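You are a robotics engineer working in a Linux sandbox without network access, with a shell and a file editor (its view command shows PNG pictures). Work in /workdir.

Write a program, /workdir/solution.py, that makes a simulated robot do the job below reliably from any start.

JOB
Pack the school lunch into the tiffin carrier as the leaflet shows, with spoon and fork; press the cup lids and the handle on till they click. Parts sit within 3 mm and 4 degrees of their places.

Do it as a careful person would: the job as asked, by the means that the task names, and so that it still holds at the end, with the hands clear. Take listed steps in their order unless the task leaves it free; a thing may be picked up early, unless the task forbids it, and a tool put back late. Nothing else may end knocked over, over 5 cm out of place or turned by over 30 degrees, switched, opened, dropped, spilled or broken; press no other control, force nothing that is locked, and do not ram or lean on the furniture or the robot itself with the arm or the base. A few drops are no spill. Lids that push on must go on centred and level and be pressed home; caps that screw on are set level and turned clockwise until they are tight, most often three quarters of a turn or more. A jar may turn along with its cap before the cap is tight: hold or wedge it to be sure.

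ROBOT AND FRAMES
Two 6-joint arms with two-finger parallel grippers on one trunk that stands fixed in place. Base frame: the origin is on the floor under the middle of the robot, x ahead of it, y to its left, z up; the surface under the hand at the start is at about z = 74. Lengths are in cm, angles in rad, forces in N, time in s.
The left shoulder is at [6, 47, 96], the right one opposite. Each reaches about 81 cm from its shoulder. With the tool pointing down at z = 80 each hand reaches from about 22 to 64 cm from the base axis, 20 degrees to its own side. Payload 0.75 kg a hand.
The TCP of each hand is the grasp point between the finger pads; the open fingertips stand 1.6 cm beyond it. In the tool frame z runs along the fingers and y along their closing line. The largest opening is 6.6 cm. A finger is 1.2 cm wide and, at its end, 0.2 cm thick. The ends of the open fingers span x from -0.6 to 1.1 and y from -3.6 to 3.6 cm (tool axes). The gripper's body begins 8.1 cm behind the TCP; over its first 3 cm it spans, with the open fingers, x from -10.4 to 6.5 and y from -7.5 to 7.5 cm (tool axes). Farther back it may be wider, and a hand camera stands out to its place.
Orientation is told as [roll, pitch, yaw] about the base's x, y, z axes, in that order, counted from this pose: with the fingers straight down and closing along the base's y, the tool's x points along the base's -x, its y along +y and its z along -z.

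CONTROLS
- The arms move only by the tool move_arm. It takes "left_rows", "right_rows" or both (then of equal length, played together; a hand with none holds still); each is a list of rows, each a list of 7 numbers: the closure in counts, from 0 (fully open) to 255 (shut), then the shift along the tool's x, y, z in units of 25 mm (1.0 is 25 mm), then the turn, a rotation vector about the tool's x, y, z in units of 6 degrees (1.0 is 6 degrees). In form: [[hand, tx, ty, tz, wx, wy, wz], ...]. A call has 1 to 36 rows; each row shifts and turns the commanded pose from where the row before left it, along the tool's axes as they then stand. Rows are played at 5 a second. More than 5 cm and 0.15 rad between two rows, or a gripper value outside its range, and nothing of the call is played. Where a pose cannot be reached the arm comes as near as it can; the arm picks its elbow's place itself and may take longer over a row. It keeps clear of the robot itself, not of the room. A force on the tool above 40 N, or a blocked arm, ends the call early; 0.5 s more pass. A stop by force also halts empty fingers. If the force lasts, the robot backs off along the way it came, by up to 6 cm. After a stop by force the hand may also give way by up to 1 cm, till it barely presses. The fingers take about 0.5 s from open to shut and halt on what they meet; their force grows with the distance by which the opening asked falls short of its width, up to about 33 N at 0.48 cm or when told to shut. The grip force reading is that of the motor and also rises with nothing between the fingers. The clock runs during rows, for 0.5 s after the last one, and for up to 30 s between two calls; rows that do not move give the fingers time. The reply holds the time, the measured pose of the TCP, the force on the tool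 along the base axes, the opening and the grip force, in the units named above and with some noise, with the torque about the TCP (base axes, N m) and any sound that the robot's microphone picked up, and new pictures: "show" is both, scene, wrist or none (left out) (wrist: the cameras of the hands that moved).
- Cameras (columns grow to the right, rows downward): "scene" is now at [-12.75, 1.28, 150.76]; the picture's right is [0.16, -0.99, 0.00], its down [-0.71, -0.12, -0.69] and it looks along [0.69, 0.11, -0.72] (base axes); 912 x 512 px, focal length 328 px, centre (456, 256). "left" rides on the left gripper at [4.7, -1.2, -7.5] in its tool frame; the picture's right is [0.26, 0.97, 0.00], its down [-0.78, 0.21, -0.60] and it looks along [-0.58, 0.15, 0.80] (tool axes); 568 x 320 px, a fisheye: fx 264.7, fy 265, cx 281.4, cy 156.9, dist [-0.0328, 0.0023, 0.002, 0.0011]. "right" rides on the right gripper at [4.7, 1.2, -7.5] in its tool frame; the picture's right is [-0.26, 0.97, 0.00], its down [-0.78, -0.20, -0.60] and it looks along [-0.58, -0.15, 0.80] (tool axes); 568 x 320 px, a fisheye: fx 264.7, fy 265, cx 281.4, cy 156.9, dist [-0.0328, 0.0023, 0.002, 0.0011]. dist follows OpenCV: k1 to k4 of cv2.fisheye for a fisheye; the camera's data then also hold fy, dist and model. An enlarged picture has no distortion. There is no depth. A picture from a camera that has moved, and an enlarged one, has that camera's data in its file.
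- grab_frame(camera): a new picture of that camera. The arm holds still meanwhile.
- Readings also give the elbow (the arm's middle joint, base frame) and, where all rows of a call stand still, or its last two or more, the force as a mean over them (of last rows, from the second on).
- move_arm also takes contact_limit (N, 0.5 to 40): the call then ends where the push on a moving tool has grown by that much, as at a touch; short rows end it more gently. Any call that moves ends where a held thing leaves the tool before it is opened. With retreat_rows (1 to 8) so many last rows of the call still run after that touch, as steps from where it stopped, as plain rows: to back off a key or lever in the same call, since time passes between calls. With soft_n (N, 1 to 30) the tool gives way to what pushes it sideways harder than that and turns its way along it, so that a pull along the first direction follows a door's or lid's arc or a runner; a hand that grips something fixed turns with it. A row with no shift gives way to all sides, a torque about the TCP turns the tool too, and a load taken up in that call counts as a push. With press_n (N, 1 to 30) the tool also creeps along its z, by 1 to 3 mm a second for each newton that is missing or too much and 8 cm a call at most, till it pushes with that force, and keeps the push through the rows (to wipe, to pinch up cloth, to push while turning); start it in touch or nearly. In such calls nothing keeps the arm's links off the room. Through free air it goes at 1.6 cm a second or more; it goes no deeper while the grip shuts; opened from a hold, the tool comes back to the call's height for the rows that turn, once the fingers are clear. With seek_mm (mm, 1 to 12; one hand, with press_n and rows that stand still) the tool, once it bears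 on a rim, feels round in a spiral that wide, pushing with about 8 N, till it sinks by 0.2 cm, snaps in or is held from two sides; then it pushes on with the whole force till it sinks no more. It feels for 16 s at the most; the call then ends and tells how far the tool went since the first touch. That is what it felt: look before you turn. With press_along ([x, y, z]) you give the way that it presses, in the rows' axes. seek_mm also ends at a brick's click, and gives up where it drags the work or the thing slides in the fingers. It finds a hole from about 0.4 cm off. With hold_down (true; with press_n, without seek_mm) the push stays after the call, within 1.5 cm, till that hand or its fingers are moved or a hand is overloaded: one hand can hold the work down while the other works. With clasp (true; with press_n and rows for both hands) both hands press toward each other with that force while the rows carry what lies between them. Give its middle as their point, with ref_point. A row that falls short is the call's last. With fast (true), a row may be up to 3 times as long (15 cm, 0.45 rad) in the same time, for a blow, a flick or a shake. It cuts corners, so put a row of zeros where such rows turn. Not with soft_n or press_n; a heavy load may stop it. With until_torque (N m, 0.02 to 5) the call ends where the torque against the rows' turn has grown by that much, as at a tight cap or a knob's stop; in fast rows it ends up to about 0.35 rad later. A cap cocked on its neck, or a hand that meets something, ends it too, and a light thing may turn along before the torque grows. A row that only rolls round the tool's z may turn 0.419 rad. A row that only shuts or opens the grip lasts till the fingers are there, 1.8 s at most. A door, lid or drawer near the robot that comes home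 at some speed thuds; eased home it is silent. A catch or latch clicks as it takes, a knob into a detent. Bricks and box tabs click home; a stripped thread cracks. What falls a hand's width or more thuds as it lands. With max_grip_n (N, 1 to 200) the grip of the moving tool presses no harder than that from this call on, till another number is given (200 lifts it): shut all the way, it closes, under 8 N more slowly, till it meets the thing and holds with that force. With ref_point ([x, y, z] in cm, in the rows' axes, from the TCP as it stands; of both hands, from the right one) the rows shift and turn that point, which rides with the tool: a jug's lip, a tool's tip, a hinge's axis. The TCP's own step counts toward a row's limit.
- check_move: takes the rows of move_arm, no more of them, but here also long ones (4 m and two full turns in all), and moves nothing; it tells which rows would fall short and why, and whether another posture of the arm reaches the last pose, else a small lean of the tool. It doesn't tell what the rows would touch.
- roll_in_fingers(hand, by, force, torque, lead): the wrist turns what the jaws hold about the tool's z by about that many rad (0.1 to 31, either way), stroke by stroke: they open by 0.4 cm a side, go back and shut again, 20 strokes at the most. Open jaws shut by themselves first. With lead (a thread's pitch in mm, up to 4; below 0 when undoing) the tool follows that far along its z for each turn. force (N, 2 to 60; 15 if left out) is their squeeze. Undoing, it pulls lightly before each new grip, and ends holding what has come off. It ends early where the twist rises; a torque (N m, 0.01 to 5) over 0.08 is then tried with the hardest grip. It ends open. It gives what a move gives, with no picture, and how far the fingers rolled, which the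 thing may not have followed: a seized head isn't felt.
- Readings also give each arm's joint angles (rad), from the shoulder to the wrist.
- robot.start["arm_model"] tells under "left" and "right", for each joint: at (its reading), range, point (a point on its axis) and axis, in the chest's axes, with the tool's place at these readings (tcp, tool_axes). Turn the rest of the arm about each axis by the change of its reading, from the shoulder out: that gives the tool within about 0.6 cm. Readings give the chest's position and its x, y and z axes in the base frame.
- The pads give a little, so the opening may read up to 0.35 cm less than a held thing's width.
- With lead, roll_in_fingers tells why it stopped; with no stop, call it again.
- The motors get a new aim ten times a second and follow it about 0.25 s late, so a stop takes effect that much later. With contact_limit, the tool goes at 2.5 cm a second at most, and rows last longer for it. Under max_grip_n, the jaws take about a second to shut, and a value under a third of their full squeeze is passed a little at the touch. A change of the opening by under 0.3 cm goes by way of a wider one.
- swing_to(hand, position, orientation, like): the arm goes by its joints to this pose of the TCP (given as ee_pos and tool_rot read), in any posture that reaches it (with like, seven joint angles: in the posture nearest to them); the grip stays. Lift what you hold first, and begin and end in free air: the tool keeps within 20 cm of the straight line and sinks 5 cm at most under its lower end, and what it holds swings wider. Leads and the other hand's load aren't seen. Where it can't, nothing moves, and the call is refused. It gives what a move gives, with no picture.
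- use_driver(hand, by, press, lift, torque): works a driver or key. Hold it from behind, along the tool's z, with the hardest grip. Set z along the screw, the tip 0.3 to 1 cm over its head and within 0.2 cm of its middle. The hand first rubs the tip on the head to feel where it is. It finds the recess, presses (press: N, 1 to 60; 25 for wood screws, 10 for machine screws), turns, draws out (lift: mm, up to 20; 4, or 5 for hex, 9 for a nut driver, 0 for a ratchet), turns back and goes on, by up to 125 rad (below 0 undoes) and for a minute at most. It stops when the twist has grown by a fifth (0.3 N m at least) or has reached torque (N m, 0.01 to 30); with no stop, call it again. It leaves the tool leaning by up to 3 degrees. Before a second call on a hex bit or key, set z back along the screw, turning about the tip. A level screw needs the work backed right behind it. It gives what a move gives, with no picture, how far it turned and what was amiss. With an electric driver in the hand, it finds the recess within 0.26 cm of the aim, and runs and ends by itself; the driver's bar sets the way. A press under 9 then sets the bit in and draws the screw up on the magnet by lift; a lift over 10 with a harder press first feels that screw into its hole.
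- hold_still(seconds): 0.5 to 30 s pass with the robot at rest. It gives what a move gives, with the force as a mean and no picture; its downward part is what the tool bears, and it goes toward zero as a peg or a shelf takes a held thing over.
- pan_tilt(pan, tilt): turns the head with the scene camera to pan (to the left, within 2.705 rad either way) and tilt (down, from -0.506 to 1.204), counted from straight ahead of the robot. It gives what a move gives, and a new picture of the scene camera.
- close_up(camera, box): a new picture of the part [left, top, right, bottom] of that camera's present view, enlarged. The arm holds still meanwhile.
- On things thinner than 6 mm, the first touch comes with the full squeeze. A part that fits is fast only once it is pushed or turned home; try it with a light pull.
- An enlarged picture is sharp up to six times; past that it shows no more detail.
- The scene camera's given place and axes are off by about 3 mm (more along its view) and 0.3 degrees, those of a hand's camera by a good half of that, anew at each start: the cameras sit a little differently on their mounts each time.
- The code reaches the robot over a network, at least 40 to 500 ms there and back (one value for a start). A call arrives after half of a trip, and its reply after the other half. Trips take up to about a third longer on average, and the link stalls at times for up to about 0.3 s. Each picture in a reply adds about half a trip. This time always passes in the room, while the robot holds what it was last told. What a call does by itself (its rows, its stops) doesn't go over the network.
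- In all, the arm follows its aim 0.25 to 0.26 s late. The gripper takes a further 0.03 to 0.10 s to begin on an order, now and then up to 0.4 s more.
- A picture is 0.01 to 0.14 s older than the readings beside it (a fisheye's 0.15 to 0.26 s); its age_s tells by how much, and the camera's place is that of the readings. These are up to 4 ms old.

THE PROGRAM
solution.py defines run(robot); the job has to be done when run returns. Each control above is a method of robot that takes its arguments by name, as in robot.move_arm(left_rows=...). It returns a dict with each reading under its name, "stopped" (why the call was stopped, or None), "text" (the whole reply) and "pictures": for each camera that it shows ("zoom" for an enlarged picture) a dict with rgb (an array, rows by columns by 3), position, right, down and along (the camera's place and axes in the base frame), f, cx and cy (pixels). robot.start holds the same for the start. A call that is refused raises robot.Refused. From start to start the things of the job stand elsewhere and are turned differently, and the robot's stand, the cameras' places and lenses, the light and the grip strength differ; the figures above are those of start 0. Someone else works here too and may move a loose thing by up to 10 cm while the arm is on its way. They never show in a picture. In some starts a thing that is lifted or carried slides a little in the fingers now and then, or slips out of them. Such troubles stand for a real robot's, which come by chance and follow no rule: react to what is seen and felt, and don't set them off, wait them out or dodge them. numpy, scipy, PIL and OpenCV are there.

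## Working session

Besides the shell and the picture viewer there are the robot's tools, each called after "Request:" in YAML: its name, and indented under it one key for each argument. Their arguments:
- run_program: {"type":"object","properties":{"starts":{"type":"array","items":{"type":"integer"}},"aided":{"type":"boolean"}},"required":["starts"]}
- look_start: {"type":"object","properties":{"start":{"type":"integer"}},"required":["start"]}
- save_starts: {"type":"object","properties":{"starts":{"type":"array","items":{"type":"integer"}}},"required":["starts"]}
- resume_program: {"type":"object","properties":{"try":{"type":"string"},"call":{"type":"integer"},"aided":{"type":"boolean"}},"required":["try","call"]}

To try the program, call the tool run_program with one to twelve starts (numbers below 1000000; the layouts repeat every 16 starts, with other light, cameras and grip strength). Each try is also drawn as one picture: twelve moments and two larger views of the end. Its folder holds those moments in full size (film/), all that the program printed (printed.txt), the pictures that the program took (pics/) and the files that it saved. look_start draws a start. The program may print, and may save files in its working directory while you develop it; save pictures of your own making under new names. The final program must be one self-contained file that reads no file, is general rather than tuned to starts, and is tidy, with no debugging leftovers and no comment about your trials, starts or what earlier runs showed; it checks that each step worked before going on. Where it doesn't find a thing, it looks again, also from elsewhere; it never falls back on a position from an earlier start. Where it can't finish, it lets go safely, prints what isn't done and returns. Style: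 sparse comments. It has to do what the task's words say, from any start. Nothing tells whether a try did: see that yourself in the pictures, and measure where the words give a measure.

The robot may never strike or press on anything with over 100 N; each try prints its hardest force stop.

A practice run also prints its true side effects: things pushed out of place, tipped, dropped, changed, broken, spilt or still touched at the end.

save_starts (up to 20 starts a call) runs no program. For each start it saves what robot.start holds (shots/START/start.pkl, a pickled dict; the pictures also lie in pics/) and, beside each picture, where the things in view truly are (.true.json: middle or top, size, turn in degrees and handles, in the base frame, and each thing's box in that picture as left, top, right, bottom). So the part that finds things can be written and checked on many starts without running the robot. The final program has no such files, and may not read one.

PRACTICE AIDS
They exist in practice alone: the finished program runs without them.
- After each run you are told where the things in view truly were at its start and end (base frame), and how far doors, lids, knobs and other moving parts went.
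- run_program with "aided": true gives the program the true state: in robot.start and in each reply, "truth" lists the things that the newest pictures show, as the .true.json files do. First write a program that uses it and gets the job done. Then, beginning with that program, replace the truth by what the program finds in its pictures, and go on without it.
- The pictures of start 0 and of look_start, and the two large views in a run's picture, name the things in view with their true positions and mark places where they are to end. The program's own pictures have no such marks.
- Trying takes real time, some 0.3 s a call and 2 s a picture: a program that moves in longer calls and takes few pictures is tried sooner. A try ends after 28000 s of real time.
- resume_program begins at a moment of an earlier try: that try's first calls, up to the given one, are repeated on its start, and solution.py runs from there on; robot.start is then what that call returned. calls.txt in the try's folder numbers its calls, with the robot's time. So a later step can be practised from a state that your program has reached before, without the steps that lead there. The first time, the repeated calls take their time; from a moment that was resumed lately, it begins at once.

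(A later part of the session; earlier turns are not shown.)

View /workdir/pics/a.png

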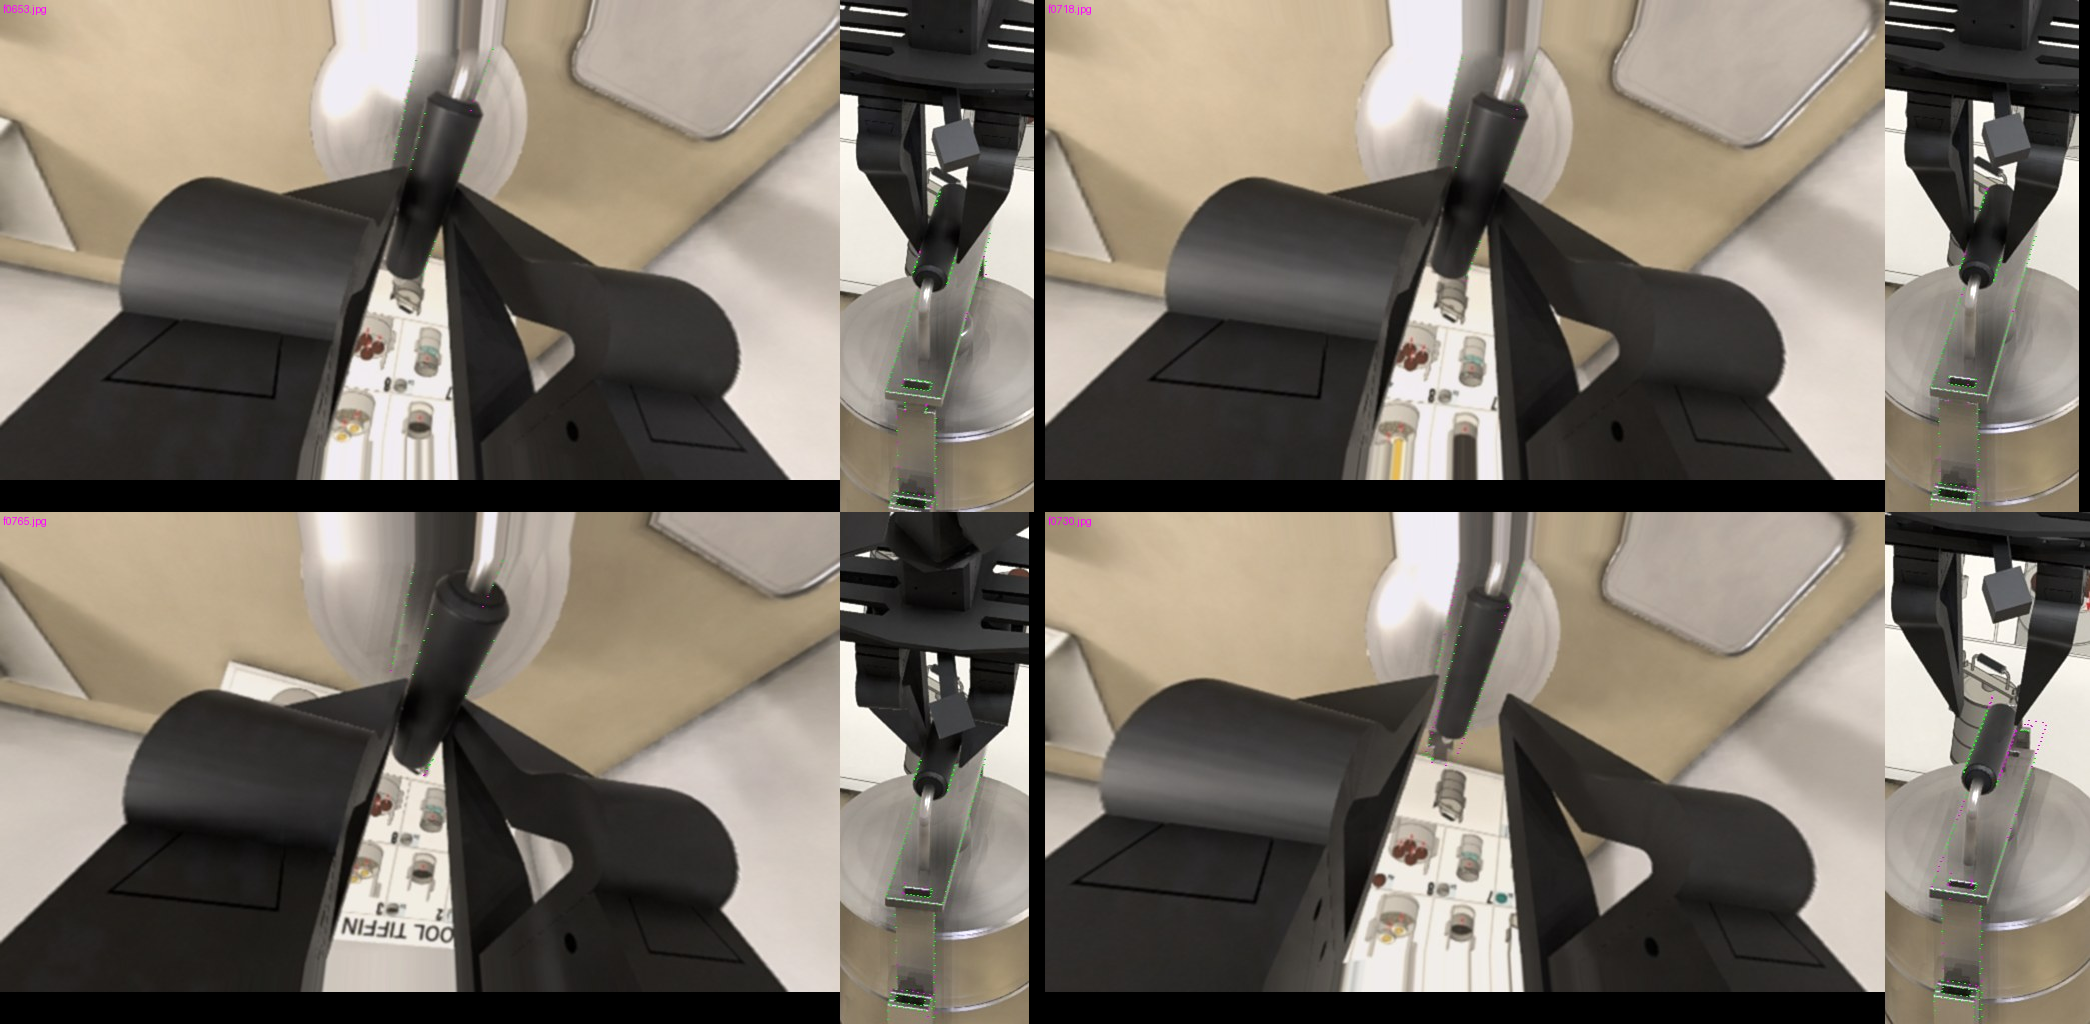

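```bash
cd /workdir; cat dev/harness.py; cat src/f_world.py
```

```text
# ================================================================ development harness
import json, os, pickle, time, traceback, sys, builtins
from PIL import Image
np.set_printoptions(linewidth=200, suppress=True, precision=2)
CFG = json.load(open('/workdir/dev/cfg.json'))
class D: n=0; t=0; pic=0; job=None; log=[]; truth={}; f=None; base=0; ck=0
def say(*a):
    D.f.write('%4d %6.1f ' % (D.n, D.t) + ' '.join(str(x) for x in a) + '\n'); D.f.flush()
def print(*a): say('PRINT',*a); builtins.print(*a)
class Rec:
    def __init__(s, robot): s.r=robot; s.start=robot.start; s.Refused=robot.Refused
    def __getattr__(s, name):
        def f(**k):
            r=getattr(s.r,name)(**k); D.n+=1; D.t=r.get('t',D.t)
            D.log.append((D.n,name,k,{a:b for a,b in r.items() if a not in('pictures','truth')}))
            if r.get('truth'): D.truth=r['truth']
            odd=[l for l in r['text'].splitlines() if not l.startswith(('t:','left_','right_','chest','head pan','left joints','right joints')) and 'times; it has' not in l and l.strip() and l!='taken']
            if r.get('stopped') or odd: say('REPLY',name,r.get('stopped'),' / '.join(odd)[:400])
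            return r
        return f
def fmt(T): x=untwist(T); return '[%.2f %.2f %.2f | %.1f %.1f %.1f]'%(*x[:3],*np.degrees(x[3:]))
def overlay(view,things,others,margin=45):
    im=np.clip(cv2.cvtColor(view.hsv,cv2.COLOR_HSV2RGB)*255,0,255).astype(np.uint8); allp=[]
    for t in things:
        m=view.outline(t,others)
        if len(m)==0: continue
        P,u,n=view.normals(t.pose,m); o,s=view.peaks(u,n,m[:,9:],3); ok=((s>.2)&(abs(o)<np.maximum(1.1,.06*view.f/view.depth(P))[:,None])).any(1); allp.append(u)
        for p,g in zip(u,ok): im[int(p[1]+.5),int(p[0]+.5):int(p[0]+.5)+2]=(0,255,0) if g else (255,0,255)
    if allp and view.size[0]>900:
        u=np.vstack(allp); a=max(int(u[:,0].min())-margin,0); im=im[:,a:int(u[:,0].max())+margin]
    return np.pad(im,((0,max(0,512-im.shape[0])),(0,0),(0,0)))[:512]
def wrap_method(cls,name,before=None,after=None):
    old=getattr(cls,name)
    def new(self,*a,**k):
        c=before(self,*a,**k) if before else None
        r=old(self,*a,**k)
        if after: after(self,r,c,*a,**k)
        return r
    setattr(cls,name,new)
class P(pickle.Pickler):
    def persistent_id(s,o):
        if isinstance(o,Shape): return ('shape',[k for k,v in SHAPES.items() if v is o][0])
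        if isinstance(o,Solid): return ('solid',o.planes,o.corners)
        if isinstance(o,(Grip,Entry)): return ('tuple',type(o).__name__,tuple(o))
        if isinstance(o,type) and o.__name__ in globals() and globals()[o.__name__] is o and o.__module__==Job.__module__: return ('cls',o.__name__)
def _prefit(w,arm,views,groups,*a,**k):
    if CFG.get('dump',1):
        P(open('f%04d.pkl'%D.n,'wb'),protocol=1).dump(dict(side=arm.side,views=[dict(call=v.call,state=v.state,blockers=v.blockers,owner=v.owner) for v in views],groups=groups,things=w.things,a=a,truth=D.truth,tool=arm.pose()))
def _fit(w,r,c,arm,views,groups,*a,**k):
    D.pic+=1; name='f%04d'%D.n
    Image.fromarray(np.hstack([overlay(v,[t for g in groups for t in g.things],w.things) for v in views])).save(name+'.jpg',quality=88)
    G=groups if len(groups)<7 else [g for g in groups if g.count>=25 and (g.support<.45 or np.abs(g.errors[:2]).max()>.25)]
    say('  fit',name,'cam',fmt(twist(views[0].owner.errors)),*['%s %.2f/%d %s'%(g.things[0].kind,g.support,g.count,fmt(twist(g.errors))) for g in G])
wrap_method(World,'fit',_prefit,_fit)
wrap_method(View,'__init__',lambda v,*a,**k:setattr(v,'call',D.n))
def _settle(arm,r,n0,T,point=(0,0,0),**k):
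    m=arm.miss(T,point); say('  settle',r,D.n-n0,'[%.2f %.2f %.2f | %.1f %.1f %.1f]'%(*m[:3],*np.degrees(m[3:])))
wrap_method(Arm,'settle',lambda *a,**k:D.n,_settle)
def _move(arm,r,c,T,*a,**k):
    m=arm.miss(T); say('  move z%.1f'%(T[2,3]-TABLE),'[%.2f %.2f %.2f | %.1f %.1f %.1f]'%(*m[:3],*np.degrees(m[3:])),'F',arm.reading('force'))
wrap_method(Arm,'move',None,_move)
wrap_method(Arm,'send',None,lambda arm,r,c,*a,**k:arm.push and say('  push',arm.push,arm.pose()[:3,3],'F',arm.reading('force'),'gap',arm.gap))
wrap_method(Arm,'shut',None,lambda arm,r,c,*a:say('  shut',arm.gap,arm.reading('finger_force')))
wrap_method(Hands,'take',lambda j,arm,t,h,*a:say('TAKE',arm.side,t.kind,t.pose[:3,3],'lean %.0f w %.1f/%.1f'%(np.degrees(np.pi-lean_of(h.tool)),h.width,h.wide)),lambda j,r,c,arm,t,h,*a:say('  grip off',fmt(arm.grip@h.tool),'gap',arm.gap))
wrap_method(Hands,'put',lambda j,arm,p,w:say('PUT',arm.load.kind,p.pose[:3,3],'way %.2f'%w[0],w[1],w[2]))
wrap_method(Hands,'lower',None,lambda j,r,c,arm,p,w,ab,aside:say('  lower',r,aside))
def _drop(j,arm,p,w):
    k=arm.load.kind
    if k in CFG.get('drop',{}).get(D.lay,()) and k not in D.dropped and p.frame:
        D.dropped.append(k); goal=arm.joints(arm.carrying(p.way(*w)[0]),.12); route=Space(j.world,arm).route(goal,arm.gap,.6)[0]
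        rng=np.random.default_rng(int(abs(p.pose[0,3])*1e4)); arm.way_out=[]; arm.follow(route[:max(1,int(len(route)*rng.uniform(.2,.6)))],3); arm.open(arm.gap+1.5); arm.send([],rest=5)
        say('DROP',k,arm.pose()[:3,3]); raise Slipped('dropped on purpose')
D.dropped=[]
wrap_method(Hands,'put',_drop)
def _inspect(j,r,c,arm,p):
    say('PLACED',p.kind,p.filled,'try',p.tries)
def _err(pl,r,c,t):
    if sys._getframe(2).f_code.co_name in('holds','lower') and sys._getframe(3).f_code.co_name!='inspect': say('  error',t.kind,(inv(pl.pose)@t.pose)[:3,3],'aside %.2f h %.2f lean %.1f yaw %.1f'%(*r[:2],*np.degrees(r[2:])))
wrap_method(Place,'error',None,_err)
wrap_method(Job,'inspect',None,_inspect)
wrap_method(World,'find_again',lambda w,t,v:t.pose,lambda w,r,c,t,v:say('FIND',t.kind,r,c[:3,3],'->',t.pose[:3,3]))
TN={'tiffin carrier frame':'frame','tiffin carrier lid':'lid','boiled egg half':'egg','sweet rice fritter':'fritter','tiffin spoon':'spoon','tiffin fork':'fork','carrier handle':'handle'}
def tell_truth(job):
    if not D.truth: return
    T=D.truth; F=[t for t in T if 'frame' in t['name']]
    if not F: return
    f=job.world.frame(); F=F[0]; y0=yaw_of(f.pose); y=y0+wrap(np.radians(F['yaw'])-y0,np.pi); Q=inv(flat(*F['centre'][:2],TABLE,y)); o=['frame %s yaw %.1f tilt %.1f mine %s %.1f'%(F['centre'],F['yaw'],F['tilt'],f.pose[:2,3],np.degrees(y0))]
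    T=sorted([t for t in T if t is not F and np.hypot(*apply(Q,t['centre'])[:2])<9],key=lambda t:-t['centre'][2])
    for t in T[:6]:
        o.append('%s %s z%s yaw %.0f tilt %.0f'%(TN.get(t['name'],t['name']),apply(Q,t['centre'])[:2],np.array(t['foot_top_z'])-TABLE,np.degrees(wrap(np.radians(t['yaw'])-y)),t['tilt']))
    say('TRUTH',' | '.join(o))
def checkpoint(job):
    tell_truth(job)
    rob,w=job.link.robot,job.world; job.link.robot=None; now=job.link.now; job.link.now={k:v for k,v in now.items() if k!='pictures'}
    keep=w.whole.hsv,w.whole.lab,w.whole.filled; w.whole.hsv=w.whole.lab=w.whole.filled=None
    P(open('ck_%d.pkl'%D.n,'wb'),protocol=1).dump((job,D.n)); job.link.robot=rob; job.link.now=now; w.whole.hsv,w.whole.lab,w.whole.filled=keep
    pickle.dump(D.log,open('log.pkl','wb'))
    say('CHECKPOINT',D.n,'done',sum(p.filled for p in job.places),'cpu %.0f'%time.process_time(),time.strftime('%H:%M'),'MB',__import__('resource').getrusage(0).ru_maxrss//1024)
def restore(path):
    class U(pickle.Unpickler):
        def persistent_load(s,p):
            if p[0]=='solid': o=Solid.__new__(Solid); o.planes,o.corners=p[1:]; return o
            return SHAPES[p[1]] if p[0]=='shape' else globals()[p[1]](*p[2]) if p[0]=='tuple' else globals()[p[1]]
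    return U(open(path,'rb')).load()
def _begin(j,r,c):
    for a in j.arms: say('calib',a.side,np.degrees(a.errors[:6]),a.errors[6:9],a.errors[12:15])
    say('wall %.1f'%j.world.wall,' '.join('%s(%.1f,%.1f,%.0f)'%(t.kind,*t.pose[:2,3],np.degrees(yaw_of(t.pose))) for t in j.world.things))
wrap_method(Job,'begin',None,_begin)
wrap_method(World,'survey',None,lambda w,r,c,v:(any(map(w.lacking,COUNTS)) or D.n<8) and say('survey lacking',[k for k in COUNTS if w.lacking(k)],'cpu %.0f'%time.process_time(),' '.join('%s %.2f'%(t.kind[:4],t.score) for t in w.things)))
def run(robot):
    D.f=open('log.txt','w'); rec=Rec(robot); job=None; D.lay=str([t['centre'][0] for t in robot.start.get('truth',[]) if t['name']=='noodle tin'][:1])[1:-1]; say('lay',D.lay)
    try:
        try:
            if CFG.get('resume') and robot.start['t']>0:
                job,D.n=restore(CFG['resume']); job.link.robot=rec; job.link.now=robot.start
                if CFG.get('script'): exec(open(CFG['script']).read(),{**globals(),'job':job})
            else:
                job=Job(rec); job.begin()
                job.places=[p for p in job.places if p.kind not in CFG.get('skip',())]
                checkpoint(job)
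            while job.next_place() and job.places.index(job.next_place())<CFG.get('stop',99) and time.process_time()<CFG.get('cpu',1500):
                job.pack(job.next_place()); checkpoint(job)
        except (Trouble,GiveUp) as why: print('Stopping:',why)
        if CFG.get('stop',99)>90: job.finish()
        print('left:',[p.kind for p in job.places if not p.filled])
        if D.truth and CFG.get('skip'): say('ALL',' | '.join('%s %s t%.0f'%(TN.get(t['name'],t['name']),t['centre'],t['tilt']) for t in D.truth if TN.get(t['name']) in('spoon','fork','handle')))
        if D.truth: job.world.scene(apply(job.world.frame().pose,UP*10),3); tell_truth(job)
    except BaseException:
        say(traceback.format_exc()[-1500:]); builtins.print(traceback.format_exc()[-300:])
    pickle.dump(D.log,open('log.pkl','wb'))


# ---------------------------------------------------------------- the table

MIDDLE = np.array([47.0, 21.0, TABLE + 3])
SLOTS = shift(0, 3.2, 0.6), shift(0, -3.2, 0.6)
POCKETS = shift(-POCKET, 0, 8.5), shift(POCKET, 0, 8.5)
ON_RIM = 0.2, 0.25
TINS = "noodle tin", "plain tin", "divided tin"


class World:
    """What is known of the table, and the ways to look at it."""

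    def __init__(self, link, arms):
        self.link, self.arms = link, arms
        self.head = Camera([0.35, 0.35, 0.6, 0.006, 0.006, 0.006])
        self.things, self.clutter, self.wall = [], np.zeros((0, 3)), np.inf
        self.snags = []
        self.whole = None

    def all(self, *kinds):
        return [thing for thing in self.things if thing.kind in kinds]

    def frame(self):
        return self.all("frame")[0]

    def loads(self):
        for arm in self.arms:
            if arm.load:
                arm.load.pose = arm.pose() @ arm.grip
        return [arm.load for arm in self.arms if arm.load]

    def riders(self, thing):
        """What stands in the frame, or in the cutlery stand."""
        reach = {"frame": POCKET + 0.5, "stand": 4.2}.get(thing.kind, 0)
        return [other for other in self.things if other is not thing and apart(other.pose, thing.pose) < reach
                and other.pose[2, 3] > TABLE + 0.25 and other not in self.loads()]

    def scene_view(self, picture):
        view = View(picture, self.head, camera_pose(picture))
        view.blockers = [(solid, inv(view.pose) @ pose) for arm in self.arms for solid, pose in arm.body()]
        return view

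    def turn_head(self, pan=0.3, tilt=0.8):
        self.whole = self.scene_view(self.link.call("pan_tilt", pan=pan, tilt=tilt)["pictures"]["scene"])
        self.wall = left_edge(self.whole)

    def map_room(self):
        self.whole.update()
        self.wall = left_edge(self.whole) + 0.2
        self.clutter = clutter(self.whole, self.things, self.wall)

    def scene(self, focus=MIDDLE, zoom=2.2):
        half = self.whole.size / 2 / zoom
        middle = np.clip(self.whole.project(focus), half, self.whole.size - half)
        corners = [int(v) for v in np.r_[middle - half, middle + half]]
        return self.scene_view(self.link.call("close_up", camera="scene", box=corners)["pictures"]["zoom"])

    def hand(self, arm, calibrated=True):
        picture = straightened(self.link.call("grab_frame", camera=arm.side)["pictures"][arm.side])
        q, fingers = arm.read_joints(), [(arm.solid(pieces=3), inv(arm.eye()))]
        if calibrated:
            return View(picture, Camera([0.1] * 3 + [0.003] * 3, arm.gain), arm.camera(q, arm.errors), fingers)
        return View(picture, arm, q, fingers)

    def close_views(self, arm, thing):
        return [self.hand(arm), self.scene(thing.middle(), 5)]

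    def fit(self, arm, views, groups, reach=0.3):
        """Fits things to a hand's picture (the first) and others, and learns from it where that hand is."""
        before = views[0].pose
        adjust(views, groups, self.things, [views[0].owner], reach)
        arm.nudge = views[0].pose @ inv(before) @ arm.nudge
        if arm.load:
            arm.grip = inv(arm.pose()) @ arm.load.pose

    def standing(self, thing, slide=0.3):
        """The thing, with all that it carries, as it may move in a fit."""
        if thing.kind == "frame":
            return Loose([thing], [slide, slide, 0, 0, 0, 0.15 * slide], riders=self.riders(thing))
        if thing.packed:
            return Loose([thing], [slide, slide, 0, 0, 0, 0.2 * slide * bool(thing.shape.turns)])
        for stand, offset in itertools.product(self.all("stand"), SLOTS):
            slot = stand.pose @ offset
            if thing.kind in CUTLERY and apart(slot, thing.pose) < 2 and lean_of(thing.pose) < 0.5:
                return slotted(thing, slot)
        return resting(thing, slide, thing.kind in FOOD and self.bed(thing))

    def bed(self, food):
        """How high above the table food lies, and the doubt about that; None where it isn't known what it lies on."""
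        height, tin = food.pose[2, 3] - TABLE, self.open_tin()
        if height > 1.2:
            floor = tin.pose[2, 3] + tin.shape.floor - TABLE if tin else np.inf
            return (floor, 0.06) if abs(height - floor) < 0.5 else None
        for tray in self.all("tray"):
            inside = min(TRAY - np.abs(apply(inv(tray.pose), food.pose[:3, 3])[:2]))
            return (0.38, 0.08) if inside > 1.8 else (0, 0.05) if inside < -1.8 else ON_RIM

    def survey(self, views):
        """Looks for the things that are not known yet."""
        for kind in COUNTS:
            if self.lacking(kind):
                self.things += (self.with_cutlery(views, find(views, kind, self.things, self.wall, 4, 0.25)) if kind == "stand"
                                else find(views, kind, self.things, self.wall, self.lacking(kind), 0.38))

    def lacking(self, kind):
        return COUNTS[kind] - len(self.all(kind))

    def with_cutlery(self, views, stands):
        """The likeliest stand with the spoon and the fork in their slots; nothing if no stand holds any."""
        others, best = [thing for thing in self.things if thing.kind not in (*CUTLERY, "stand")], (0.12, [])
        for stand, slots in itertools.product(stands, (SLOTS, SLOTS[::-1])):
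            pair = [Thing(kind, stand.pose @ offset) for kind, offset in zip(CUTLERY, slots)]
            groups = [slotted(piece, piece.pose) for piece in pair]
            adjust(views, groups, [stand, *others], reach=0.5)
            heads = [edge_share(views, piece, [*others, *pair], lambda marks: marks[:, 2] > 9) for piece in pair]
            best = max(best, (stand.score * np.mean(heads + [group.support for group in groups]), [stand, *pair]), key=first)
        return best[1]

    def sort_cutlery(self, views):
        """Tells which slot of the stand holds the spoon and which the fork."""
        found = self.with_cutlery(views, self.all("stand"))
        if found:
            self.things = [thing for thing in self.things if thing.kind not in CUTLERY] + found[1:]

    def refresh(self, arm, views):
        """Fits all things that stand about anew, and looks for those that are gone; tells whether any has moved."""
        carried = self.loads() + self.riders(self.frame())
        groups = [self.standing(thing) for thing in self.things if thing not in carried]
        self.fit(arm, views, groups)
        gone = []
        for group in groups:
            thing = group.things[0]
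            if group.shows() and still_there(views, group, self.things):
                thing.lost = False
            else:
                group.undo()
                if group.shows() and thing.kind not in CUTLERY and not thing.lost:
                    thing.lost = True
                    gone.append((thing, thing.pose))
        return any([self.find_again(thing, views) and apart(thing.pose, was) > 0.5 for thing, was in gone])

    def open_tin(self):
        tins = [tin for tin in self.all(*TINS, "lid") if tin.packed]
        top = max(tins, key=lambda tin: tin.pose[2, 3], default=None)
        return top if top and top.kind != "lid" else None

    def tray_rise(self, point):
        return shift(z=0.38 * any((np.abs(apply(inv(tray.pose), point)[:2]) < TRAY).all() for tray in self.all("tray")))

    def find_slotted(self, views, lost, known):
        """The matches for a spoon or fork in the stand or in a pocket of the frame."""
        slots = [stand.pose @ offset for stand in self.all("stand") for offset in SLOTS]
        slots += [self.frame().pose @ offset for offset in POCKETS]
        pieces = [Thing(lost.kind, slot) for slot in slots if apart(slot, lost.pose) < 3]
        for piece in pieces:
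            group = slotted(piece, piece.pose)
            adjust(views, [group], known, reach=0.5)
            piece.score = likeness(views, group, known)
        return [piece for piece in pieces if piece.score > 0.45]

    def find_again(self, thing, views):
        """Looks for a lost thing on the table and in the open tin."""
        riders, home, tin = self.riders(thing), thing.pose, self.open_tin()
        known = [other for other in self.things if not other.lost and other is not thing and other not in riders]
        if thing.kind == "frame" and riders:
            matches = find_stack(views, thing, riders)
        elif thing.kind in CUTLERY:
            matches = self.find_slotted(views, thing, known)
        else:
            matches = [match for match in find(views, thing.kind, known, self.wall, 3, 0.45)
                       if apart(match.pose, home) < 20 or match.score > 0.7]
            if tin and thing.shape.radius < 3 and apart(home, tin.pose) < 16:
                spots = [spot for spot in itertools.product(np.arange(-3.75, 4, 1.5), repeat=2) if np.hypot(*spot) < 4.5]
                seeds = [tin.pose @ shift(*spot, tin.shape.floor + rise) for spot in spots for rise in (0, 1.5, 3.0)]
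                seeds = [seed for seed in seeds if patch_share(views, thing.kind, seed, known) > 0.2]
                for match in find(views, thing.kind, known, self.wall, 4, 0.45, seeds):
                    match.score -= 0.15 * abs(match.pose[2, 3] - tin.pose[2, 3] - tin.shape.floor)
                    matches += [match] * bool(match.score > 0.35 and apart(match.pose, tin.pose) < 6.2 - thing.shape.radius)
        if not matches and thing.kind in LIES:
            matches = find_lying(views, thing, known, self.tray_rise)
        if not matches:
            return False
        found = max(matches, key=lambda match: match.score).pose
        back = yaw_of(home) - yaw_of(found)
        found = found @ turn(2, back - thing.shape.askew(back))
        thing.pose, thing.lost = found, False
        if thing.kind in FOOD:
            adjust(views, [self.standing(thing)], known, reach=0.15)
        for rider in riders:
            rider.pose = found @ inv(home) @ rider.pose
        return True
```

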